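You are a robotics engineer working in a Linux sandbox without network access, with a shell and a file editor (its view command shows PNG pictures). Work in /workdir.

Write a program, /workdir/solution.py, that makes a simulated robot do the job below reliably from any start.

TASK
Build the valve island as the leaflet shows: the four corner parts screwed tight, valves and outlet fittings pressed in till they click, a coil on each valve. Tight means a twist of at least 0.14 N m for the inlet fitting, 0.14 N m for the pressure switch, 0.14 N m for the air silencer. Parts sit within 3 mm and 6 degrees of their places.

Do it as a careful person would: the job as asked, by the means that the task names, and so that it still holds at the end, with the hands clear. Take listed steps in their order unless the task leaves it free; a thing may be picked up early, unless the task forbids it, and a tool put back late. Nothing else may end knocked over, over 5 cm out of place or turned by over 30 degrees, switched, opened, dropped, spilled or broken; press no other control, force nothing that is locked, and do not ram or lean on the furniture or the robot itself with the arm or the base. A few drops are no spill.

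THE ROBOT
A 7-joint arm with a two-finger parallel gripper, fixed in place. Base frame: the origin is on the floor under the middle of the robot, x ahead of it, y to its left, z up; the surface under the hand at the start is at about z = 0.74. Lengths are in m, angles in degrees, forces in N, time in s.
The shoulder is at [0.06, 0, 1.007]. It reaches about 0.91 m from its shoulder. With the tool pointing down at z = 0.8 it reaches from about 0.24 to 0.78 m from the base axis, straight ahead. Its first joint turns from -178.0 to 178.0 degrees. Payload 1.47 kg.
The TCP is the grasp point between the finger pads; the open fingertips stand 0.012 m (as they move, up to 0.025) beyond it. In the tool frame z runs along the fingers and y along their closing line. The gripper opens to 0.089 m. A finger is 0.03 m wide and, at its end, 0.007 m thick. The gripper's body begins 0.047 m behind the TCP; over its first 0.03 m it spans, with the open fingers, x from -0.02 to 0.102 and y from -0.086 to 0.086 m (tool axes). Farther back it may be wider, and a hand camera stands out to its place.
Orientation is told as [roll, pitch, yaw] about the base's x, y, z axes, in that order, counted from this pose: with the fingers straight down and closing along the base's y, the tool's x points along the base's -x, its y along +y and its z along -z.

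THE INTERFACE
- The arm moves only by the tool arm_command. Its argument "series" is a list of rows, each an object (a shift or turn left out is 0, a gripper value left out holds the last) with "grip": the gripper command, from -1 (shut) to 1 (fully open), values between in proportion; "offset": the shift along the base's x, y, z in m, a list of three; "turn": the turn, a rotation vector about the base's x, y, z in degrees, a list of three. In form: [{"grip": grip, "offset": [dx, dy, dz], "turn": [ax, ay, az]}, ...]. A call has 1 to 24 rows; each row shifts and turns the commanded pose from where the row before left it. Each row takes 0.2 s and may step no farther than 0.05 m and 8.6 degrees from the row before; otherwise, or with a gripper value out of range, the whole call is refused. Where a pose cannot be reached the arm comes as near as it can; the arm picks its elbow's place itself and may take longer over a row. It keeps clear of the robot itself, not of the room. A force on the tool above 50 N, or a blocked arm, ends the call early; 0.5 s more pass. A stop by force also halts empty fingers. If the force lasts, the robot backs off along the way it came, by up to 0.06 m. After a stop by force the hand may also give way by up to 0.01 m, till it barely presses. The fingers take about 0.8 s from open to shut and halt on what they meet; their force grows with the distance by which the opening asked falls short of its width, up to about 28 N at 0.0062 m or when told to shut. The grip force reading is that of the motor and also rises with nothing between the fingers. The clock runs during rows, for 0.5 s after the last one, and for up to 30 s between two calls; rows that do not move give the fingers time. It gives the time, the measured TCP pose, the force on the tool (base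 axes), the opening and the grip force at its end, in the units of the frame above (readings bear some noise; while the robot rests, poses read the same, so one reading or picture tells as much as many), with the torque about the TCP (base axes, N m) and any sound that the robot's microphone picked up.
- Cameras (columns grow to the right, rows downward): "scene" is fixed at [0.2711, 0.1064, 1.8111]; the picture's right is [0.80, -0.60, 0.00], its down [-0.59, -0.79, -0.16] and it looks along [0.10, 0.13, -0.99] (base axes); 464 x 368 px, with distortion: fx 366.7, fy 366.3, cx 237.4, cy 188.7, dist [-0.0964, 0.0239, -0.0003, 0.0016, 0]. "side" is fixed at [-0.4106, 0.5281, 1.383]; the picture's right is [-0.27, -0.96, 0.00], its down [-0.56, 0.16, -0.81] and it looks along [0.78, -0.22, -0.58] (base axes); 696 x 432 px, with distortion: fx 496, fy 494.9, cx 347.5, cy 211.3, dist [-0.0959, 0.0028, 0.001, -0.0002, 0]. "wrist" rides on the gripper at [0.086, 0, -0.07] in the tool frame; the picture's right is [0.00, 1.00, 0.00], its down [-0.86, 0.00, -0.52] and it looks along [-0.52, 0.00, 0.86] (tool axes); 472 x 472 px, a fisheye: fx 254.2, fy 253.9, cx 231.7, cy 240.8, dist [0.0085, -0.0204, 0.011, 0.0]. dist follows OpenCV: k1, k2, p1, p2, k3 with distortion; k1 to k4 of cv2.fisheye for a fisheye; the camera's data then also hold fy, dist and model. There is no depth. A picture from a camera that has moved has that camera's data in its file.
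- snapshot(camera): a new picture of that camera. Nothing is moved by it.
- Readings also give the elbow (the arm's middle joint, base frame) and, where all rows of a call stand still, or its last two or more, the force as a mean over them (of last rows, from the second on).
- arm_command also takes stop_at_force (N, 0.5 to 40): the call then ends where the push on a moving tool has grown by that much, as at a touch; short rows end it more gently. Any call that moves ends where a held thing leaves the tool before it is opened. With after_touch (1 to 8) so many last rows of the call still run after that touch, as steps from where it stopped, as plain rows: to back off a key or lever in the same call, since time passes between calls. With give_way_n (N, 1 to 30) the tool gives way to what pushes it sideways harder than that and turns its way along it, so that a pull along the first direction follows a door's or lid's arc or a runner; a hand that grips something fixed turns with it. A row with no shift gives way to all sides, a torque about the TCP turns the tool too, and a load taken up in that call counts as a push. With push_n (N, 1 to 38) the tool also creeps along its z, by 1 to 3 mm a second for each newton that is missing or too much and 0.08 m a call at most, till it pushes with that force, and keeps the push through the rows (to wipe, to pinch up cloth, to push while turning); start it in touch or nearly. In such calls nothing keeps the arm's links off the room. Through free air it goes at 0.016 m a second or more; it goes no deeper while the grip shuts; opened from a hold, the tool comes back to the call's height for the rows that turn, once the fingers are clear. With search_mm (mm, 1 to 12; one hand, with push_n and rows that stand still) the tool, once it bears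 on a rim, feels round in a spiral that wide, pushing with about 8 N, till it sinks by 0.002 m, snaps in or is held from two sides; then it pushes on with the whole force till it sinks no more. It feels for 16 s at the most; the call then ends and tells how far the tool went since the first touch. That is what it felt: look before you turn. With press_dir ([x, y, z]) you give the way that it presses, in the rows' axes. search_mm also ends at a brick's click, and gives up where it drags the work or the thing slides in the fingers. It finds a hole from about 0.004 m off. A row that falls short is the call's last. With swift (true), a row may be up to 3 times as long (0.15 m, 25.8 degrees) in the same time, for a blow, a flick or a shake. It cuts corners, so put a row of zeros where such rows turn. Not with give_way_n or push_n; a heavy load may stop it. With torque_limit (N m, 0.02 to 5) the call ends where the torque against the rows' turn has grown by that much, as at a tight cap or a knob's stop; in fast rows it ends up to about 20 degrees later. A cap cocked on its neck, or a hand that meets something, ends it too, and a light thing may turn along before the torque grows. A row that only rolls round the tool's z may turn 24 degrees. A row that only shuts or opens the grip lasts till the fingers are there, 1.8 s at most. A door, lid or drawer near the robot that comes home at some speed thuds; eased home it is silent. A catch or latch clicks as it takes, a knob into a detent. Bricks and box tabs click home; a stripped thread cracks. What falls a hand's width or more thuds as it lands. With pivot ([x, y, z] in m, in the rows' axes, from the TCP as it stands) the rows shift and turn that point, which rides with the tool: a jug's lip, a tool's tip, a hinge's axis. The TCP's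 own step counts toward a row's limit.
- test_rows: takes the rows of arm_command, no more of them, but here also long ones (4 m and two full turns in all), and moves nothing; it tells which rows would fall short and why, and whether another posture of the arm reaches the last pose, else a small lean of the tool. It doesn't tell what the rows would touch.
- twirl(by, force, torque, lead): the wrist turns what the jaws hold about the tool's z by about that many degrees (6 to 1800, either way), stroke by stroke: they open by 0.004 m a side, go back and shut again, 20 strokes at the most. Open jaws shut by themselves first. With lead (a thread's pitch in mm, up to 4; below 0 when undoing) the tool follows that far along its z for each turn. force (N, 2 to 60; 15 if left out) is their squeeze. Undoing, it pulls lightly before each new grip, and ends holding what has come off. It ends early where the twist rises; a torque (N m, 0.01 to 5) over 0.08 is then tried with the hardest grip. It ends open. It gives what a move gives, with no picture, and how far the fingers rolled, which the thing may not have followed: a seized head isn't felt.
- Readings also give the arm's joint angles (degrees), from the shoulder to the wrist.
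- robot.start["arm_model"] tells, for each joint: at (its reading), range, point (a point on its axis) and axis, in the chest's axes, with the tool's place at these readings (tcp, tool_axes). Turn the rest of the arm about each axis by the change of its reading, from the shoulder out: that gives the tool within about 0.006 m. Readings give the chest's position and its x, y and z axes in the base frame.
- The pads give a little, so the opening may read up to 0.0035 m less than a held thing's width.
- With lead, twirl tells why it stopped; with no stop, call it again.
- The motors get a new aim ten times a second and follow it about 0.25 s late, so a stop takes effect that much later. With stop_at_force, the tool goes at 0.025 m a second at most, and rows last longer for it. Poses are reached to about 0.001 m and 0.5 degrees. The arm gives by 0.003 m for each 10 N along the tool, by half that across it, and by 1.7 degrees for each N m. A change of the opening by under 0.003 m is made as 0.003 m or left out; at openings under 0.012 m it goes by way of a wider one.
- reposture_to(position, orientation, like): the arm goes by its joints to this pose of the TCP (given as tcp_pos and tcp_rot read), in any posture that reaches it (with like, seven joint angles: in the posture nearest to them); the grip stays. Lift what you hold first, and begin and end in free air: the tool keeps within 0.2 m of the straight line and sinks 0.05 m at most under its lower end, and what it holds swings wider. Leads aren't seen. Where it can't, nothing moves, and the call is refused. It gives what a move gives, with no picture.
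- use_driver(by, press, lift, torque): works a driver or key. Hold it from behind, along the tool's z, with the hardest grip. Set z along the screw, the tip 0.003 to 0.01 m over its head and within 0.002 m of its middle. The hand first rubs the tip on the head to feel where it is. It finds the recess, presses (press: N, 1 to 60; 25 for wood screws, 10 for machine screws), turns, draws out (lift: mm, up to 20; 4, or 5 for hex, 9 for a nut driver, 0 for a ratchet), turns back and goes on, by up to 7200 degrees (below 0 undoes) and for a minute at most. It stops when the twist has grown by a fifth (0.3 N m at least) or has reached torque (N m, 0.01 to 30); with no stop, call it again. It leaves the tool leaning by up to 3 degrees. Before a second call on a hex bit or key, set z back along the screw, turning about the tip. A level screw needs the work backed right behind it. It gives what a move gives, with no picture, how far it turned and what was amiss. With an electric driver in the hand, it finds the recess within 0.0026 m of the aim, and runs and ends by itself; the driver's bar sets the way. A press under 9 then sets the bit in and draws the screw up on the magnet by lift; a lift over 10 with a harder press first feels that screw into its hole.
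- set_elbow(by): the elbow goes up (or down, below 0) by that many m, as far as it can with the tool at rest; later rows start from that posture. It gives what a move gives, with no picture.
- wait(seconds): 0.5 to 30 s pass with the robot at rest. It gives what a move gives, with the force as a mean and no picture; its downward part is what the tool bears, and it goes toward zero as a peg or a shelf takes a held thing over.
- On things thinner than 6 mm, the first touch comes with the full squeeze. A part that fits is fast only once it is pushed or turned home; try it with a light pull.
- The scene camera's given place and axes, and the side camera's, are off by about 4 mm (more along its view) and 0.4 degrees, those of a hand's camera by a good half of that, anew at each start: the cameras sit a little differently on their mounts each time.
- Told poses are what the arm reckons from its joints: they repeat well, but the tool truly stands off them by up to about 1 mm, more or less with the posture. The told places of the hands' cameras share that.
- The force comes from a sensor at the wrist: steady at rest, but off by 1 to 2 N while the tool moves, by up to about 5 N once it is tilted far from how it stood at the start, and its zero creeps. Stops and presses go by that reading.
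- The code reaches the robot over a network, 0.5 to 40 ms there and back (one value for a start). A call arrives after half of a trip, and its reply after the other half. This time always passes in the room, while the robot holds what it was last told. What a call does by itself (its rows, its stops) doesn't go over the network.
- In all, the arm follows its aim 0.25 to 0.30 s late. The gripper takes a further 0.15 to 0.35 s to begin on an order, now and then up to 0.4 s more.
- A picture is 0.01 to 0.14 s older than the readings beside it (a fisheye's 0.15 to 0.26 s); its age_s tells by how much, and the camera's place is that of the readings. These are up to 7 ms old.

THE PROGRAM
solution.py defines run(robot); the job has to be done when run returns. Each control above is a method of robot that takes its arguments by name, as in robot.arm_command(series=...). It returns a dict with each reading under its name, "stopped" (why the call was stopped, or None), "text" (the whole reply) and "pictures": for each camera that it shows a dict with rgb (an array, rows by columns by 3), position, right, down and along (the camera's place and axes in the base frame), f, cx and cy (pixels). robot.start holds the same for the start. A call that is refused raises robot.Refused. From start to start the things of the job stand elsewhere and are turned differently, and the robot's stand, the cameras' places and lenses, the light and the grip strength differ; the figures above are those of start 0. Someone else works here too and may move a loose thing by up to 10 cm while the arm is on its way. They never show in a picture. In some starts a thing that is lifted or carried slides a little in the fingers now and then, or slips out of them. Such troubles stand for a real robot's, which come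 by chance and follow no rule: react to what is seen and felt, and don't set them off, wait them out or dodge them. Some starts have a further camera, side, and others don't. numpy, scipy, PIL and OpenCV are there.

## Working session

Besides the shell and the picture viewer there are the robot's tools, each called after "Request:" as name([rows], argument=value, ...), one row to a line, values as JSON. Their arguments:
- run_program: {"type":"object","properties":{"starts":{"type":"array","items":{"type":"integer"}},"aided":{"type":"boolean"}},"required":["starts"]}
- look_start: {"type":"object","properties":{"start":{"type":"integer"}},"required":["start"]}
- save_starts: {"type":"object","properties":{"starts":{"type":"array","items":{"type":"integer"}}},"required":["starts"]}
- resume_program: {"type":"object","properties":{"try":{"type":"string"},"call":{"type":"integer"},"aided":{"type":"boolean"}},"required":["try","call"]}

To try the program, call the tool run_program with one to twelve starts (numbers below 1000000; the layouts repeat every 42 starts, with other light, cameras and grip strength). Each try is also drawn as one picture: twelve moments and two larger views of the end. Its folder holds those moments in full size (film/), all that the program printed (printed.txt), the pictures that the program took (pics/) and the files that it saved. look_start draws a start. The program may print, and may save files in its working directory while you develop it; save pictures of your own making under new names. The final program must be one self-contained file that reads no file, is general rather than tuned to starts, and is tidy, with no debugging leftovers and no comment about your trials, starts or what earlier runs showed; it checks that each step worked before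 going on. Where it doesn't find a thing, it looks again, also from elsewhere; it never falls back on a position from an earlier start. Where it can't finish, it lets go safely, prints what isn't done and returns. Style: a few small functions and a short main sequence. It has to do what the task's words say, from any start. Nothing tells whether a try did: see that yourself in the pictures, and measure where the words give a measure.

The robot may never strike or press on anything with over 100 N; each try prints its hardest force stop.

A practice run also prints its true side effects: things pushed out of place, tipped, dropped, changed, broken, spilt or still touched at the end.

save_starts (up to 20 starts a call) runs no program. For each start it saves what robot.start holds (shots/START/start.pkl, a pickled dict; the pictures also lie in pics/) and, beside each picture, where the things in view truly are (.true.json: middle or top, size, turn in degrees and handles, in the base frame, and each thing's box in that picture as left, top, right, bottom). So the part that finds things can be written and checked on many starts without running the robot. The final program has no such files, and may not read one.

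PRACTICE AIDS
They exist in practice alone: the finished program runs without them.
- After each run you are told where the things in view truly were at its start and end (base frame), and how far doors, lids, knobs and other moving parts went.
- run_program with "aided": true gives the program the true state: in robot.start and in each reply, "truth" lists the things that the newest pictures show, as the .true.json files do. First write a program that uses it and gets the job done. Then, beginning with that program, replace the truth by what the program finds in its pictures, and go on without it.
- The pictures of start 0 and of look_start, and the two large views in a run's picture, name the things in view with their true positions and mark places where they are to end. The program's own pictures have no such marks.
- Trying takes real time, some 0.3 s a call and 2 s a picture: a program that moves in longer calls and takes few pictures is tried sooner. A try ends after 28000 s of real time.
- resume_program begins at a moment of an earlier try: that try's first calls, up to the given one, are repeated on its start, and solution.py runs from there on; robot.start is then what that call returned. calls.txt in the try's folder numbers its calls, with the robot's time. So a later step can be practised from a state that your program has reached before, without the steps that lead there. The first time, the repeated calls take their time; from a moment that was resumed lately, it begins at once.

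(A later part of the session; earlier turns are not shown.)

```bash
cd /workdir && ls && wc -l src/*.py && cat build.sh mkdev.sh && cat src/g_job.py
```

```text
__pycache__
build.sh
cal.py
crop.py
dev.py
e1.py
ed.py
geo.py
lst.py
main.py
mkdev.sh
mo.py
mont.py
pics
pp.sh
rec.py
runs
shim.py
shots
show.sh
sol_dev.py
solution.py
src
src_017
st.py
start0
t1.py
t10.py
t11.py
t2.py
t3.py
t4.py
t5.py
t6.py
t7.py
t8.py
t9.py
tri.py
v
  255 src/a_geo.py
  248 src/b_view.py
  236 src/c_find.py
  201 src/d_arm.py
  152 src/e_world.py
  209 src/f_plan.py
  337 src/g_job.py
 1638 total
#!/bin/sh
cd /workdir; cat src/[a-z]_*.py > main.py
#!/bin/sh
# self-contained solution with recording
cd /workdir; ./build.sh; { cat main.py rec.py; cat <<'F'
_run=run
def run(robot):
    global log
    robot=Rec(robot); f=open('log.txt','w'); t0=time.time()
    def log(*a): print(f'[{robot.n} {robot.t:.0f}]',*a,file=f,flush=True)
    Cell.__module__=Arm.__module__=Camera.__module__=Thing.__module__=Shape.__module__=Kinematics.__module__=Grasp.__module__='main'
    import sys,types; m=sys.modules['main']=types.ModuleType('main'); m.__dict__.update(globals())
    _run(robot); print('real',round(time.time()-t0),'cpu',round(time.process_time()))
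F
} > solution.py


# ---------------------------------------------------------------- taking and setting down

def lower(cell, goal, force, step=12):
    """Moves straight to a tool pose unless something is met; gives how far short of it the tool ended."""
    arm = cell.arm
    twist = Rotation.from_matrix(goal[:3, :3] @ arm.aim[:3, :3].T).as_rotvec(degrees=True)
    way = (goal - arm.aim)[:3, 3]
    n = int(max(np.linalg.norm(way) / step, np.linalg.norm(twist) / 4)) + 1
    shares = np.arange(1, n + 1)[:, None] / n
    stopped = arm.follow(nudged(arm.aim, shares * np.r_[way, twist]), rest=2, stop_at_force=force)
    return np.linalg.norm((goal - arm.T)[:3, 3]) if stopped else 0


def find_again(cell, part, views):
    """Updates a part's pose from fresh views and gives how far it is from where it was thought to be."""
    backdrops, ground = [cell.backdrop(view, part) for view in views], cell.ground()
    others = [other for other in cell.parts if other is not part]
    found = find_parts([part.kind], backdrops, ground, cell.table, others, lambda p: 2 if p.is_near([part.middle], 15) else 1)
    options = [Thing(part.kind, part.T), *found]
    merits = [refine(option, views, backdrops[0].things, ground) + quality_of(option, backdrops) for option in options]
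    log("  merits", np.round(merits, 2), [round(quality_of(o, backdrops), 2) for o in options])  #DEV
    if max(merits) < 0.45:
        cell.vacant.append(part.middle)
        raise Trouble(f"the {part.kind} is not where it was")
    T, before = options[0 if merits[0] > 0.9 * merits[-1] else -1].T, apply(part.T, part.shape.hull)
    if part.family == "coil" and T[:3, 2] @ part.T[:3, 2] < 0 and abs(T[2, 2]) < 0.8:
        T = T @ pose(22 * Z, about(X, 180))
    if part.family != "valve":
        T[:3, :3] = swing(part.T[:3, 2], T[:3, 2]) @ part.T[:3, :3]
    part.T = T
    moved = np.linalg.norm(apply(T, part.shape.hull) - before, axis=1).max()
    log("  seen", part.kind, part.T[:3, 3].round(1), "up", round(T[2, 2], 3), "moved", round(moved, 1))  #DEV
    return moved


def take(cell, part, grasp):
    """Looks at the part from close by and grasps it. Gives False if it lies otherwise than the grasp was planned for."""
    arm, goal = cell.arm, part.T @ grasp.T
    polar = to_polar(goal)
    views = [cell.look(part.middle, 150, polar[0] + polar[3], grasp.opening)]
    cell.go([backed_off(goal, 45)], grasp.opening)
    views.append(cell.snap())
    if find_again(cell, part, views) > 4:
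        return False
    level = (part.T @ grasp.T)[2, 3]
    fit(part, views, cell.things(part), (1, 1, 0.6, 0.3, 0.3, 2), (1.5, 1.5))
    goal = part.T @ grasp.T
    goal[2, 3] = (goal[2, 3] + level) / 2
    arm.settle()
    lower(cell, backed_off(goal, 35), 6)
    short = lower(cell, goal, 6)
    cell.failed.append(goal)
    if short > 3:
        raise Trouble("the fingers met something beside the part")
    if short:
        arm.follow([backed_off(arm.aim, 0.7)])
    arm.grip(0)
    arm.follow([], rest=2)
    log("  grip", round(arm.width, 1), "for", round(grasp.width, 1), "short", round(short, 1), "F", arm.force)  #DEV
    if arm.width < 5 or (grasp.square and abs(arm.width - grasp.width) > 4.5):
        arm.grip(grasp.opening)
        raise Trouble(f"the {part.kind} was not grasped as planned")
    cell.failed.pop()
    held = np.linalg.inv(arm.T) @ part.T
    log("  held off", (held - np.linalg.inv(grasp.T))[:3, 3].round(2))  #DEV
    if grasp.square:
        held[:3, :3] = swing(held[:3, :3] @ grasp.T[:3, 1], Y) @ held[:3, :3]
        held[1, 3] = np.linalg.inv(grasp.T)[1, 3]
    cell.held, cell.taken_from = Thing(part.kind, held), ([part.T], grasp)
    cell.parts.remove(part)
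    cell.first_seen = seen_in_hand(cell, cell.snap(), held)
    return True


def lift(cell, distance=30):
    if lower(cell, backed_off(cell.arm.aim, distance), 25, 20) > 3:
        raise Trouble("the hand is held back")


def let_go(cell, opening):
    """Opens the jaws and rises; what they held counts as a loose part again."""
    part = Thing(cell.held.kind, cell.arm.T @ cell.held.T)
    cell.parts.append(part)
    cell.held = None
    cell.arm.grip(opening)
    cell.arm.follow([], rest=2)
    lift(cell, 45)
    return part


def seen_in_hand(cell, view, T):
    """The held part's pose in the jaws as a view shows it, supposing that it may have slid and swung from T."""
    part, tool = Thing(cell.held.kind, view.hand.T @ T), view.hand.T
    part.quality = fit(part, [view], [cell.table, *cell.things()], (0.3, 0.3, 5, 0.2, 3, 0.2), (6, 3, 1.5, 1.5), axes=tool[:3, :3])
    part.T = np.linalg.inv(tool) @ part.T
    return part


def look_in_hand(cell, view):
    """Follows the held part if it has slid in the jaws since it was grasped."""
    before = cell.first_seen
    now = max((seen_in_hand(cell, view, pose(drop * Z) @ before.T) for drop in (0, 4, 8)), key=lambda seen: seen.quality)
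    slide = now.T @ np.linalg.inv(before.T)
    log("  in hand", round(before.quality, 2), round(now.quality, 2), "first", (before.middle - cell.held.middle).round(1), "slid", (now.middle - before.middle).round(1), Rotation.from_matrix(slide[:3, :3]).as_rotvec(degrees=True)[1].round(1))  #DEV
    if now.quality > 0.43 and np.linalg.norm(now.middle - before.middle) > 1.5:
        log("  SLID")  #DEV
        cell.held.T, cell.first_seen = slide @ cell.held.T, now


def set_down(cell, places, grasp):
    """Carries the held part to the first of some poses on a tray or the table that can be reached and leaves it there."""
    T = places[cell.go([backed_off(T @ np.linalg.inv(cell.held.T), 22) for T in places[:40]])]
    if grasp.square:
        look_in_hand(cell, cell.snap())
    goal = T @ np.linalg.inv(cell.held.T)
    cell.arm.settle()
    if not lower(cell, pose(4 * Z) @ goal, 4):
        lower(cell, pose(-12 * Z) @ cell.arm.aim, 3, 0.8)
    log("  set down", (cell.arm.T - goal)[:3, 3].round(1), "F", cell.arm.force)  #DEV
    part = let_go(cell, grasp.opening)
    part.T = at_rest(part, cell.ground())
    return part


# ---------------------------------------------------------------- mounting

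# In the leaflet's order: the kind of part and the place of its lower end in the manifold's frame.
SEATS = [("silencer", -113, 40, -SUNK), ("silencer", 113, 40, -SUNK), ("inlet", -113, -40, -SUNK), ("switch", 113, -40, -SUNK),
         *[("orange fitting", x, 52, -SUNK) for x in STATIONS],
         *[(f"{colour} valve", x, 0, -SUNK) for colour, x in zip(("green", "white", "green", "red"), STATIONS)],
         *[("coil", x, 12, 33.5) for x in STATIONS], *[("blue fitting", x, -52, -SUNK) for x in STATIONS]]

# By family: how high over its seat a part first touches, how high it stands at most once it is in, the push and the twist.
ENTRY = {"fitting": (8, 5, 5, 5), "valve": (9, 7.3, 11, 0.5), "coil": (26.5, 14, 5, 5)}
THREAD_ENTRY = (9, 7, 5, 5)


def locate_manifold(cell, views):
    """Fits the manifold to its rings in close views."""
    manifold = cell.manifold
    before, manifold.T = manifold.T, pose(manifold.T[:3, 3] * [1, 1, 0] + (TABLE + 27) * Z, manifold.T[:3, :3])
    load = [Thing("hand", view.hand.T @ cell.held.T, cell.held.shape) for view in views[-1:] if cell.held]
    quality = fit(manifold, views, cell.things(manifold) + load, (3, 3, 0.7, 0, 0, 1.5), (5, 2, 1.5, 1.5), RING_PIECES)
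    log("  manifold", round(quality, 2), (manifold.T - before)[:3, 3].round(2), "yaw", round(np.degrees((manifold.T[:3, :3] @ before[:3, :3].T)[1, 0]), 2))  #DEV
    if quality < 0.4:
        manifold.T = before
        raise Trouble("the manifold is not where it was")


def off_seat(cell, T, seat):
    return (T - cell.manifold.T @ seat)[:3, 3]


def height(cell, seat):
    """How far the held part stands above its seat."""
    return off_seat(cell, cell.arm.T @ cell.held.T, seat)[2]


def is_at(cell, part, seat):
    """Whether a part stands upright in or on a seat."""
    return part.T[2, 2] > 0.98 and np.hypot(*off_seat(cell, part.T, seat)[:2]) < 3.5


def state(cell, seat):  #DEV
    R = cell.arm.T[:3, :3]  #DEV
    return f"h {height(cell, seat):.2f} off {(R.T @ (cell.arm.T @ cell.held.T - cell.manifold.T @ seat)[:3, 3])[:2].round(2)} F {(R.T @ cell.arm.force).round(1)} {cell.arm.heard}"  #DEV


def enter(cell, seat):
    """Brings the held part over its seat and lets it slide into the mouth."""
    arm, (touch, inside, force, twist) = cell.arm, ENTRY.get(cell.held.family, THREAD_ENTRY)

    def above(h):
        return pose(h * Z) @ cell.manifold.T @ seat @ np.linalg.inv(cell.held.T)

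    polar = to_polar(above(0))
    locate_manifold(cell, [cell.look(spot(cell.manifold.T, seat[:3, 3] * [0.7, 0.7, 0]), 165, polar[0] + polar[3])])
    cell.go([above(touch + 25)])
    lower(cell, above(touch + 5), 4)
    for offset in (0, 0), (0, 0), (-1.8, 0), (1.8, 0), (0, 1.5), (0, -1.5), (-3.6, 0), (3.6, 0):
        view = cell.snap()
        locate_manifold(cell, [view])
        look_in_hand(cell, view)
        arm.settle()
        lower(cell, above(touch + 2) @ pose([*offset, 0]), 4)
        log("  over", offset, state(cell, seat))  #DEV
        arm.push(force, twist)
        log("  pushed", state(cell, seat))  #DEV
        if inside < height(cell, seat) < touch - 1:
            arm.push(force + 3, twist)
            log("  again", state(cell, seat))  #DEV
        if -5 < height(cell, seat) < inside:
            return
        arm.shift(Z * (touch + 7 - height(cell, seat)), rest=2)
        arm.aim = arm.T
    raise Trouble(f"the {cell.held.kind} did not go in")


def press_home(cell, seat):
    """Presses ever harder till the part clicks; gives whether it did."""
    for force in (24, 31, 38):
        cell.arm.push(force)
        log("  press", force, state(cell, seat))  #DEV
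        if cell.arm.heard:
            break
    cell.arm.push(2)
    return "snap" in cell.arm.heard or "click" in cell.arm.heard


def screw_tight(cell, seat):
    for _ in range(4):
        stopped = cell.arm.call("twirl", by=1800, force=20, torque=0.2, lead=2.0)
        log("  twirl", state(cell, seat), cell.arm.reading["joint angles"][6], cell.arm.reading["text"].split("chest axes")[1].split("\n")[1:])  #DEV
        if "torque" in stopped:
            return
    raise Trouble(f"the {cell.held.kind} did not come tight")


def check_seated(cell, part, seat):
    """Looks whether a part that has been let go sits in its seat, if need be from a second place."""
    for view in (cell.snap, lambda: cell.look(spot(cell.manifold.T, seat[:3, 3] * [0.4, -0.6, 0]), 170)):
        views = [view()]
        locate_manifold(cell, views)
        part.T = cell.manifold.T @ seat
        quality = fit(part, views, [cell.table, *cell.things(part)], (0.3, 0.3, 4, 0.5, 0.5, 0.5), (5, 2, 1.5))
        log("  seated", round(quality, 2), off_seat(cell, part.T, seat).round(2))  #DEV
        if quality > 0.25 and abs(off_seat(cell, part.T, seat)[2]) < 3.3:
            return
    raise Trouble(f"the {part.kind} is not seated")


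def fetch(cell, kind, seat):
    """Grasps a part of a kind by its top, first standing it up on a tray or clearing its neighbours where need be."""
    cleared = []
    for _ in range(14):
        parts = sorted((part for part in cell.parts if part.kind == kind), key=lambda p: (not is_at(cell, p, seat), -round(p.T[2, 2], 1)))
        if not parts:
            raise Trouble(f"no {kind} was found")
        distances = {other: min(np.linalg.norm(other.middle - p.middle) for p in parts) for other in cell.parts if other not in parts + cleared}
        for part in parts + [other for other in sorted(distances, key=distances.get) if distances[other] < 75]:
            grasp, places = plan_move(cell, part, seat if part in parts else None)
            if grasp:
                break
        else:
            raise Trouble(f"no {kind} lies where the fingers can take it")
        log(" plan", part.kind, part.middle.round(), "up", round(part.T[2, 2], 2), "cost", round(grasp.cost, 2), grasp.square, round(grasp.opening), to_polar(part.T @ grasp.T).round(), "->", places and to_polar(places[0] @ grasp.T).round())  #DEV
        if take(cell, part, grasp):
            if not places:
                return part, grasp
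            lift(cell)
            moved = set_down(cell, places, grasp)
            cleared += [moved] if moved.kind != kind else []
    raise Trouble(f"no {kind} could be stood up")


def mount(cell, kind, at):
    """Mounts a part of a kind at a place of the manifold."""
    seat = pose(at)
    part, grasp = fetch(cell, kind, seat)
    cell.arm.heard = ""
    fast = is_at(cell, part, seat) and lower(cell, pose(9 * Z) @ cell.arm.aim, 5, 1) > 0
    if not fast:
        lift(cell)
        seat = seat_poses(cell, part, grasp, seat)[0]
        enter(cell, seat)
    cell.taken_from = None
    if part.family in ("valve", "fitting"):
        if not (press_home(cell, seat) or fast):
            raise Trouble(f"the {kind} did not click")
    elif part.family != "coil":
        circle = apply(cell.arm.T @ pose(-6 * -Z, about(Z, np.arange(0, 360, 10))), hand(34).hull)  #DEV
        log("  circle", [g for g in (-2, 0, 3, 6, 10, 20) if Relief([cell.leaflet], g).gap(circle).min() > 0][-1:])  #DEV
        screw_tight(cell, seat)
    part = let_go(cell, grasp.width + 7)
    check_seated(cell, part, seat)
    cell.parts.remove(part)
    cell.manifold.shape = cell.manifold.shape.plus(part.shape, at)


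# ---------------------------------------------------------------- the job


def free_hand(cell):
    """Puts back what the hand still holds, or else sets it down where it is; opens the hand and lifts it clear."""
    arm = cell.arm
    for step in (lambda: lift(cell, 15), lambda: set_down(cell, *cell.taken_from), lambda: lower(cell, pose(-150 * Z) @ arm.aim, 3, 4)):
        with suppress(Trouble, cell.robot.Refused):
            if cell.held and cell.taken_from and arm.width > 5:
                step()
    if cell.held:
        cell.held = None
        arm.grip(arm.width + 8)
    lower(cell, backed_off(arm.aim, max(0, 870 - arm.aim[2, 3])), 25, 20)


def look_round(cell, wanted):
    """Finds the furniture and the wanted parts."""
    arm = cell.arm
    if cell.calibrated:
        views = find_furniture(cell, to_polar(cell.manifold.T)[0])
    else:
        azimuth = work_azimuth(cell.robot.snapshot(camera="scene")["pictures"]["scene"])
        arm.shift(Z * max(0, 1070 - arm.T[2, 3]))
        arm.repost(from_polar([azimuth, 410, 1090, 90, 0, 0]))
        views = find_furniture(cell, azimuth)
        calibrate(cell, views)
    survey(cell, wanted, views)


def build(cell, left):
    """Mounts the parts one by one, striking them off the list; after a mishap it looks round anew and tries again."""
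    mishaps, known = 0, bool(cell.parts)
    while left and mishaps < 8:
        try:
            if not known:
                free_hand(cell)
                look_round(cell, [kind for kind, *_ in left])
            cell.robot.save(cell, left)  #DEV
            log("MOUNT", left[0])  #DEV
            mount(cell, left[0][0], left[0][1:])
            left.pop(0)
            mishaps, known = 0, True
        except Exception as trouble:
            if not isinstance(trouble, Trouble): log("CRASH", __import__("traceback").format_exc())  #DEV
            print(f"Looking round again: {trouble}.")
            log("TROUBLE", trouble)  #DEV
            mishaps, known = mishaps + 1, False


def run(robot):
    cell, left = Cell(robot), list(SEATS)
    build(cell, left)
    with suppress(Trouble, robot.Refused):
        free_hand(cell)
    print("Not done: " + ", ".join(kind for kind, *_ in left) if left else "The valve island is built.")
```

```bash
cd /workdir && cat src/c_find.py src/e_world.py
```

```text
# ---------------------------------------------------------------- finding the parts

PIXELS = np.dstack(np.meshgrid(np.arange(472), np.arange(386)))
SUNK = 9
KEY_COLOURS = {"silencer": ["bronze", "brass"], "inlet": ["purple"], "switch": ["teal"], "orange fitting": ["orange"],
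               "blue fitting": ["blue"], "green valve": ["green"], "red valve": ["red"], "white valve": ["black", "yellow"],
               "coil": ["black"]}
IMPORTANCE = np.array([{"yellow": 6, "copper": 2, "purple": 2, "steel": 0.6}.get(name, 1) for name in NAMES])


def likeness(rgb):
    """From 0 to 255: how well each pixel suits each of the COLOURS, compared with the one that it suits best."""
    light, scores = np.log(rgb + 0.05).astype(np.float32), []
    for wanted, (shade, hue) in zip(np.log(PALETTE + 0.05), SHADING):
        tint = wanted - wanted.mean() + [1e-6, 0, -1e-6]
        axes = np.array([np.full(3, 1 / 3), unit(tint), unit(np.cross(tint, [1, 1, 1]))])
        axes /= np.array([[shade], [hue + 0.22 * np.linalg.norm(tint)], [hue]])
        error = light @ axes.T.astype(np.float32) - (axes @ wanted).astype(np.float32)
        scores.append(float(np.log(abs(np.linalg.det(axes)))) - 0.5 * np.einsum("...k,...k", error, error))
    scores = np.array(scores, np.float32)
    for colour, alike in ((PLATE, NEUTRAL), (STEEL, [STEEL, SHADE]), (BLACK, [BLACK, HAND])):
        scores[colour] = scores[alike].max(0)
    return (255 * np.exp(np.maximum(scores - np.maximum(scores.max(0), -3), -9))).astype(np.uint8)


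def find_table(views, middle):
    """The rectangle round all that has the table's colour."""
    points, votes = middle * [1, 1, 0] + grid(spread(800, 8), spread(800, 8), [TABLE]), 0
    for view in views:
        pixels = view.project(points)
        near = view.shows(pixels) & (np.linalg.norm(points - view.eye, axis=1) < 700)
        votes = votes + near * (likeness(view.sample(pixels))[NAMES.index("table")] - 100.0)
    mask = cv2.morphologyEx((votes > 0).reshape(200, 200).astype(np.uint8), cv2.MORPH_OPEN, np.ones((3, 3)))
    _, labels, stats, _ = cv2.connectedComponentsWithStats(mask)
    largest = labels.ravel() == 1 + stats[1:, cv2.CC_STAT_AREA].argmax()
    (x, y), (a, b), yaw = cv2.minAreaRect(points[largest, :2].astype(np.float32))
    return Thing("table", pose([x, y, TABLE], about(Z, yaw)), Shape(("table", -20, 0, (a / 2 - 4, b / 2 - 4)), step=40))


class Backdrop:
    """What a view would show of the known things alone: their distance and colour at each pixel."""

    def __init__(self, view, things):
        self.view, self.things = view, things
        self.rays, self.likeness = view.rays(PIXELS).astype(np.float32), likeness(view.rgb[:386] / view.camera.white)
        self.depth, self.colour = np.where(view.shows(PIXELS), np.inf, 0), np.zeros(PIXELS.shape[:2], np.uint8)
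        for thing in (view.hand, *things):
            self.add(thing)
        self.depth[np.isinf(self.depth)] = 0

    def add(self, thing):
        pixels = self.view.project(apply(thing.T, thing.shape.hull))
        (u0, v0), (u1, v1) = np.clip([pixels.min(0) - 2, pixels.max(0) + 3], 0, PIXELS[-1, -1] + 1).astype(int)
        for v in range(v0, v1, 48):
            for u in range(u0, u1, 48):
                tile = np.s_[v:min(v + 48, v1), u:min(u + 48, u1)]
                depth, _, colour = (a.reshape(self.depth[tile].shape) for a in cast([thing], self.view.eye, self.rays[tile].reshape(-1, 3)))
                nearer = depth < self.depth[tile]
                self.depth[tile][nearer] = 0 if thing.kind in ("hand", "leaflet", "aside") else depth[nearer]
                self.colour[tile][nearer] = colour[nearer]

    def gain(self, colour, v, u):
        """From -1 to 1: how much better the colour numbers explain the pixels than the known things do."""
        suited = self.likeness[colour, v, u] / 255
        return suited - np.maximum(self.likeness[self.colour[v, u], v, u] / 255, 0.5 - suited)

    def sights(self, poses, shape):
        toward = np.einsum("ni,nij->nj", self.view.eye - spot(poses, shape.middle), poses[:, :3, :3])
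        return (toward @ SIGHTS.T).argmax(1)

    def evidence(self, poses, shape):
        """For each pose of a shape: the area for it less the area against it, the area that can tell, and the share in sight."""
        local, colour, area = (table[self.sights(poses, shape)] for table in shape.skin)
        points, colour = apply(poses, local), shape.lit(poses, local, colour)
        u, v = np.moveaxis(self.view.project(points).round().astype(int).clip(0, PIXELS[-1, -1]), -1, 0)
        shown = np.linalg.norm(points - self.view.eye, axis=-1) < self.depth[v, u] + 1
        weight = shown * area[:, None] * IMPORTANCE[colour]
        telling = colour != self.colour[v, u]
        return np.array([np.sum(self.gain(colour, v, u) * weight, 1), np.sum(weight * telling, 1), shown.mean(1)])

    def blobs(self, colour):
        """Rays to unexplained spots of a colour that are about as large as a part."""
        mask = (self.gain(NAMES.index(colour), PIXELS[..., 1], PIXELS[..., 0]) > 0.5) & (self.depth > 0) & (self.depth < 450)
        mask = cv2.morphologyEx(mask.astype(np.uint8), cv2.MORPH_OPEN, np.ones((2, 2)))
        _, labels, stats, centres = cv2.connectedComponentsWithStats(mask)
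        areas = np.bincount(labels.ravel(), (self.depth.ravel() / self.view.camera.focal[0]) ** 2)
        least = 12 if colour == "yellow" else 45
        return self.view.rays(centres[1:][(areas[1:] > least) & (areas[1:] < 4000)])


@lru_cache(None)
def postures(kind):
    """Turns in which a part may be found; first those in which it rests on a flat top."""
    yaws = about(Z, np.arange(0, 360, 15))[:, None]
    if "valve" in kind:
        resting = yaws @ turn([[0, 0, 0], [90, 0, 0], [-90, 0, 0], [0, 90, 0], [0, -90, 0]])
        return resting.reshape(-1, 3, 3), (yaws @ swing(directions(50)[10:], Z)).reshape(-1, 3, 3)
    return np.vstack([yaws[:, 0] @ about(Y, 90), about(Y, [0, 180])]), (yaws @ about(Y, [30, 60, 120])).reshape(-1, 3, 3)


def guesses(kind, colour, eye, ray):
    """Poses that would show a part's colour along a ray: the resting ones and the leaning ones."""
    shape, found = SHAPES[kind], []
    for turns, levels in zip(postures(kind), ([0, 16 - SUNK, 16, 27 - SUNK, 27, 60.5], [0])):
        points, colours, _ = (table[(-ray @ turns @ SIGHTS.T).argmax(1)] for table in shape.skin)
        share = (colours == NAMES.index(colour))[..., None] + 1e-6
        anchor = (turns @ (np.sum(points * share, 1) / share.sum(1))[..., None])[..., 0]
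        height = TABLE + np.c_[levels] - (turns[:, 2] @ shape.hull.T).min(1) + anchor[:, 2]
        found.append(pose(eye + ray * ((height - eye[2]) / ray[2])[..., None] - anchor, turns).reshape(-1, 4, 4))
    return found


def hovering(poses, shape, ground):
    """How far poses are from resting on the ground; upright parts may also sit in a hole."""
    gap = ground.gap(apply(poses, shape.hull[::5]))
    in_hole = (poses[:, 2, 2] > 0.98) & (poses[:, 2, 3] > TABLE + 4) & (gap < -SUNK / 2)
    return np.abs(gap + SUNK * in_hole)


def quality_of(part, backdrops):
    gain, area, share = sum(backdrop.evidence(part.T[None], part.shape) for backdrop in backdrops)[:, 0]
    return min(1, gain / (area + 50)) * min(1, share / 0.6)


def settle(kind, resting, leaning, backdrops, ground):
    """The part in that pose near the given ones which explains the pictures best, and its score."""
    shape = SHAPES[kind]
    centre = shape.middle

    def score(poses):
        gain = sum(backdrop.evidence(poses, shape)[0] for backdrop in backdrops) / len(backdrops)
        return gain - 20 * np.clip(hovering(poses, shape, ground) - 1, 0, None)

    off = hovering(resting, shape, ground)
    poses, scores = climb(score, resting[off <= max(2, off.min())], (3, 3, 0, 0, 0, 8), centre, keep=6, rounds=5, tries=20)
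    if quality_of(Thing(kind, poses[0]), backdrops) > 0.2:
        others, gains = climb(score, np.vstack([poses[:2], leaning]), (3, 3, 3, 10, 10, 10), centre, keep=6, rounds=7)
        if gains[0] > 1.1 * scores[0] + 15:
            poses, scores = others, gains
    return Thing(kind, poses[0]), scores[0]


def showing(backdrops, point, most=4):
    """The backdrops that give the best sight of a point."""
    found = []
    for backdrop in backdrops:
        u, v = backdrop.view.project(point).round().astype(int).clip(0, PIXELS[-1, -1])
        distance = np.linalg.norm(point - backdrop.view.eye)
        if backdrop.depth[v, u] > distance - 15:
            found.append((distance, backdrop))
    return [backdrop for _, backdrop in sorted(found, key=lambda pair: pair[0])[:most]]


def candidates(kind, backdrops, ground):
    """Parts of a kind that might explain the unexplained spots, each with its score and the backdrops that show it."""
    found, tried = [], []
    for backdrop in backdrops:
        eye = backdrop.view.eye
        for colour in KEY_COLOURS[kind]:
            for ray in backdrop.blobs(colour):
                if not tried or np.isinf(cast(tried, eye, ray[None])[0][0]):
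                    near = showing(backdrops, eye + ray * (TABLE + 25 - eye[2]) / ray[2]) or [backdrop]
                    part, score = settle(kind, *guesses(kind, colour, eye, ray), near, ground)
                    quality = quality_of(part, near)
                    tried += [part] if quality > 0.5 else []
                    found += [(score * quality, part, near)] if quality > 0.25 else []
    return found


def find_parts(wanted, backdrops, ground, table, others, trust):
    """Finds as many of the wanted kinds (a list with repeats) as the backdrops leave unexplained, clear ones first."""
    wanted, found = list(wanted), []
    options = [option for kind in sorted(set(wanted)) for option in candidates(kind, backdrops, ground)]
    for least in (0.35, 0.2):
        for _, part, near in sorted(options, key=lambda option: -option[0] * trust(option[1])):
            on_table = (np.abs(spot(np.linalg.inv(table.T), part.middle)) < table.shape.half[0])[:2].all()
            if part.kind not in wanted or not on_table or any(overlap(part, other) > 0.2 for other in others + found):
                continue
            part.quality, views = quality_of(part, near), [backdrop.view for backdrop in near]
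            if part.quality > 0.25 and refine(part, views, [*backdrops[0].things, *found], ground) * min(1, trust(part)) > least:
                found.append(part)
                wanted.remove(part.kind)
                for backdrop in backdrops if wanted else []:
                    backdrop.add(part)
    return found


def overlap(part, other):
    """The share of a part's outside that lies within another part."""
    offsets = np.abs(apply(np.linalg.inv(other.T) @ part.T, part.shape.hull)[:, None] - other.shape.centre)
    return (offsets < other.shape.half).all(2).any(1).mean()


def at_rest(part, ground):
    """The nearest pose in which the part rests squarely on the ground or in a hole."""
    up = part.T[2, :3]
    rests = np.vstack([X, -X, Y, -Y, Z] if part.family == "valve" else [unit(up * [1, 1, 0]), Z, -Z])
    centre = part.shape.middle
    T = nudged(part.T, np.zeros(6), centre)
    T[:3, :3] = swing(T[:3, :3] @ rests[(rests @ up).argmax()], Z) @ T[:3, :3]
    T[:3, 3] += spot(part.T, centre) - spot(T, centre)
    gap = ground.gap(apply(T, part.shape.hull))
    T[2, 3] -= gap + (SUNK if T[2, 2] > 0.99 and T[2, 3] - gap > TABLE + SUNK and gap < -SUNK / 2 and part.kind != "coil" else 0)
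    return T


def leans(part, rest, things, ground):
    """Whether a part's pose is far from any rest, or the part has something beside it to lean on."""
    hull = apply(part.T, part.shape.hull)
    around = ground.at(hull[:, None] + 5 * np.array([X, -X, Y, -Y]))
    neighbours = [apply(other.T, other.shape.hull[::3]) for other in things if other.family in GRIP_ZONE and np.linalg.norm(other.middle - part.middle) < 70]
    return (part.T[2, :3] @ rest[2, :3] < np.cos(np.radians(14)) or np.ptp(around) > 5
            or any(np.linalg.norm(hull[::3, None] - points, axis=2).min() < 4 for points in neighbours))


def refine(part, views, others, ground):
    """Fits a part to its edges, at rest unless leaning suits them clearly better. Gives the share of edges found."""
    leaning = Thing(part.kind, part.T)
    free = fit(leaning, views, others, (4, 4, 3, 8, 8, 10), (4, 2, 1.5))
    rests = [at_rest(part, ground), at_rest(leaning, ground)]
    rests = [Thing(part.kind, T) for T in rests[:1 + (np.abs(rests[0] - rests[1]).max() > 1)]]
    square, k = max((fit(rest, views, others, (4, 4, 0.3, 0.3, 0.3, 10), (4, 2, 1.5)), k) for k, rest in enumerate(rests))
    part.T = rests[k].T
    if free > 1.15 * square + 0.03 and leans(leaning, part.T, others, ground):
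        sunk = -ground.gap(apply(leaning.T, part.shape.hull))
        if sunk > 1 and leaning.T[2, 2] < 0.8:
            toward = unit(views[-1].eye - leaning.middle)
            leaning.T = pose(toward * min(sunk - 0.5, 5)) @ leaning.T
            free = fit(leaning, views, others, (1, 1, 0.2, 1, 1, 3), (2, 1.5))
        part.T = leaning.T if free > 1.15 * square + 0.03 else part.T
    if part.kind == "coil" and part.T[2, 2] < 0:
        part.T = part.T @ pose(22 * Z, about(X, 180))
    part.info = (square, free)  #DEV
    return max(square, free)

# ---------------------------------------------------------------- looking round


def work_azimuth(data):
    """Roughly where the coloured parts lie, from the fixed camera's picture."""
    rgb = data["rgb"] + 10.0
    tint = np.log(rgb / np.median(rgb.reshape(-1, 3), 0))
    tint -= tint.mean(2, keepdims=True)
    v, u = np.nonzero((np.ptp(tint, axis=2) > 0.6) & ((tint[..., 0] > 0) | (np.abs(tint[..., 1] - tint[..., 2]) > 0.3)))
    rays = np.c_[(u - data["cx"]) / data["f"], (v - data["cy"]) / data["f"], 1 + 0 * u]
    rays, eye = rays @ np.array([data["right"], data["down"], data["along"]]), np.array(data["position"]) * 1000
    x, y, _ = (eye + rays * (TABLE - eye[2]) / rays[:, 2:] - AXIS).T
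    azimuths = np.degrees(np.arctan2(y, x))[np.abs(np.hypot(x, y) - 535) < 315]
    if len(azimuths) < 20:
        raise Trouble("no parts show in the fixed camera's picture")
    return np.mean(np.percentile(azimuths, [10, 90])) + 10


class Cell:
    """The robot and what it knows of the things on the table."""

    def __init__(self, robot):
        self.robot, self.arm, self.camera = robot, Arm(robot), Camera(robot.start)
        self.parts, self.trays, self.keep_out, self.failed, self.vacant = [], [], [], [], []
        self.manifold = self.leaflet = self.table = self.frame = self.held = self.taken_from = self.first_seen = None
        self.calibrated, self.surveys = False, 0

    def things(self, *without):
        things = [self.manifold, self.leaflet, *self.trays, *self.parts]
        return [thing for thing in things if thing and thing not in without]

    def relief(self, grow, *without):
        return Relief(self.things(*without) + self.keep_out, grow)

    def ground(self):
        """What parts can rest on, a little shrunk to allow for errors."""
        return Relief([self.manifold, *self.trays, *self.keep_out[2:]], -2)

    def backdrop(self, view, *without):
        return Backdrop(view, [self.table, *self.things(*without), *self.keep_out])

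    def snap(self):
        return View(self.camera, self.arm.reading, self.robot.snapshot(camera="wrist")["pictures"]["wrist"]["rgb"])

    def outline(self, width=None):
        """Points round the hand and what it holds, in tool axes."""
        points = hand(round(width or self.arm.width)).hull[::3]
        return np.vstack([points, apply(self.held.T, self.held.shape.hull)]) if self.held else points

    def go(self, goals, width=None):
        """Moves to the first of the goals that can be reached; gives its number."""
        relief, points = self.relief(9), self.outline(max(width or 0, self.arm.width))
        for k, goal in enumerate(goals):
            poses = self.arm.route(self.arm.aim, goal, relief, points)
            if poses is not None:
                stopped = self.arm.follow(poses, width, rest=2)
                if stopped:
                    raise Trouble(f"the arm stopped on its way: {stopped}")
                self.arm.raise_elbow()
                return k
        raise Trouble("no free way")

    def look(self, point, distance, yaw=None, width=None):
        """A picture of a point from above, with the tool's yaw near the given or the present one."""
        azimuth, wanted = to_polar(pose(point))[0], to_polar(self.arm.aim)[3]
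        wanted = wanted if yaw is None else (yaw - azimuth) % 360
        yaws, leans, extras = grid(np.r_[wanted, np.arange(40, 321, 20)], [0, 15, 30], [0, 25, 50, 100]).T
        lean = about(about(Z, azimuth) @ -Y, leans)
        R = lean @ about(Z, azimuth + yaws) @ FINGERS_DOWN
        goals = pose(point + lean @ Z * (distance + extras)[:, None] - R @ self.camera.mount[:3, 3], R)
        cost = np.abs(yaws - wanted) / 90 + leans / 10 + extras / 30 + self.arm.kinematics.solve(goals)[1]
        cost[self.relief(9).gap(apply(goals, self.outline(width))) < 8] = np.inf
        self.go(goals[np.argsort(cost)[:min(12, np.isfinite(cost).sum())]], width)
        return self.snap()


def overview(cell, azimuth):
    """A picture from high over the table's front."""
    cell.go([from_polar([azimuth, 410, 1090, 90, 0, 0])], OPEN)
    return cell.snap()


def tray_white(trays, views):
    points = np.vstack([apply(tray.T, grid(spread(110, 20), spread(120, 20), [0])) for tray in trays])
    pixels = [view.project(points) for view in views]
    return np.median(np.vstack([view.sample(p[view.shows(p)]) * view.camera.white for view, p in zip(views, pixels)]), 0)


def surroundings(frame, leaflet):
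    """Blocks round the bin, the partition and the leaflet's stand."""
    stand = Shape(*[("table", z, z + 20, (214, 156 - z * 0.577), 0, 150) for z in range(0, 240, 20)], step=50)
    return [Thing("aside", frame, Shape(("table", TABLE, 870, (100, 150), -250, 270), step=50)),
            Thing("aside", frame, Shape(("table", TABLE, 1300, (50, 300), -300, -100), step=50)),
            Thing("aside", leaflet.T @ pose(R=about(X, -60)) @ pose(-4 * Z), stand)]


def find_furniture(cell, guess):
    """Finds the manifold (searching from an azimuth), the leaflet, the trays and the table. Gives the views taken."""
    shape = cell.manifold.shape if cell.manifold else SHAPES["manifold"]
    azimuths = list(guess + np.array([0, 20, -20, 40, -40]))
    for _ in range(6):
        azimuth = azimuths.pop(0) if azimuths else guess
        frame, views = pose(from_polar([azimuth, 460, 0, 0, 0, 0])[:3, 3], about(Z, azimuth - 90)), [overview(cell, azimuth)]
        manifold, score = find_manifold(views[0], frame, shape)
        if score > 0.2 and abs(to_polar(manifold.T)[0] - azimuth) > 12:
            azimuths.insert(0, to_polar(manifold.T)[0])
        elif score > 0.45:
            break
    else:
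        raise Trouble("the manifold was not found")
    azimuth = to_polar(manifold.T)[0]
    views += [overview(cell, azimuth + offset) for offset in (-40, -15, 15, 40)]
    frame = pose(manifold.T[:3, 3] * [1, 1, 0], about(Z, azimuth - 90))
    yaws, span = np.arange(-44, 45, 4), np.arange(-210, 211, 14)
    leaflet = find_slab("leaflet", views, frame, span, np.arange(40, 310, 14), yaws, [manifold])
    trays = [find_slab("tray", views, frame, side * np.arange(170, 450, 14), span, yaws, [manifold, leaflet]) for side in (-1, 1)]
    left, right = (tray.T[:3, 3] for tray in trays)
    cell.manifold, cell.leaflet, cell.trays, cell.frame = manifold, leaflet, trays, pose(left * [1, 1, 0], swing(X, unit(right - left)))
    cell.camera.white = tray_white(trays, views)
    cell.table, cell.keep_out = find_table(views, manifold.T[:3, 3]), surroundings(cell.frame, leaflet)
    return views


def calibrate(cell, views):
    """Corrects the camera's told pose on the manifold's rings, seen in the given views and from three sides."""
    manifold, azimuth = cell.manifold, to_polar(cell.manifold.T)[0]
    close = [cell.look(manifold.T[:3, 3] - about(Z, azimuth + yaw) @ X * 15, 180, azimuth + yaw) for yaw in (60, 180, 300)]
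    for match, reaches in ((match_rings, (40, 10, 5)), (match_edges, (2, 1.5, 1.5))):
        fit(manifold, views + close, [], SLIDING, reaches, RING_PIECES, camera=cell.camera, match=match)
    quality = fit(manifold, close, [], SLIDING, (1.5,), RING_PIECES)
    log("calibrated", round(quality, 2))  #DEV
    if quality < 0.6:
        raise Trouble("the camera could not be calibrated")
    cell.calibrated = True


def survey(cell, wanted, views):
    """Looks over the trays and the table round them, from other places each time, and finds the wanted parts."""
    aside, ahead, twist = [(0, 0, 0), (-50, 25, 25), (50, -25, -25)][cell.surveys % 3]
    cell.surveys += 1
    yaw = np.degrees(np.arctan2(*cell.frame[1::-1, 1])) + 180 + twist
    left, right = (tray.T[:3, 3] for tray in cell.trays)
    places = [(left, 150), (left, -50), (0.65 * left + 0.35 * right, -50), (0.65 * left + 0.35 * right, 110),
              (0.35 * left + 0.65 * right, 110), (0.35 * left + 0.65 * right, -50), (right, -50), (right, 170)]
    close = [cell.look(point + cell.frame[:3, :2] @ [aside, back + ahead], 250, yaw, OPEN) for point, back in places]
    cell.parts = []
    for thing in (cell.manifold, *cell.trays):
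        fit(thing, views + close, cell.things(thing), (3, 3, 0, 0, 0, 1), (3, 1.5), RING_PIECES if thing is cell.manifold else None)
    backdrops = [cell.backdrop(view) for view in close]
    cell.parts = find_parts(wanted, backdrops, cell.ground(), cell.table, [], lambda p: 0.5 if p.is_near(cell.vacant, 20) else 1)
    log("survey", len(cell.parts), "of", len(wanted), "; ".join(f"{p.kind} {p.middle.round().astype(int).tolist()} {p.T[2, 2]:.2f} q{p.quality:.2f} e{max(p.info):.2f}" for p in cell.parts if p.T[2, 2] < 0.99 or p.quality < 0.45 or max(p.info) < 0.45))  #DEV
```

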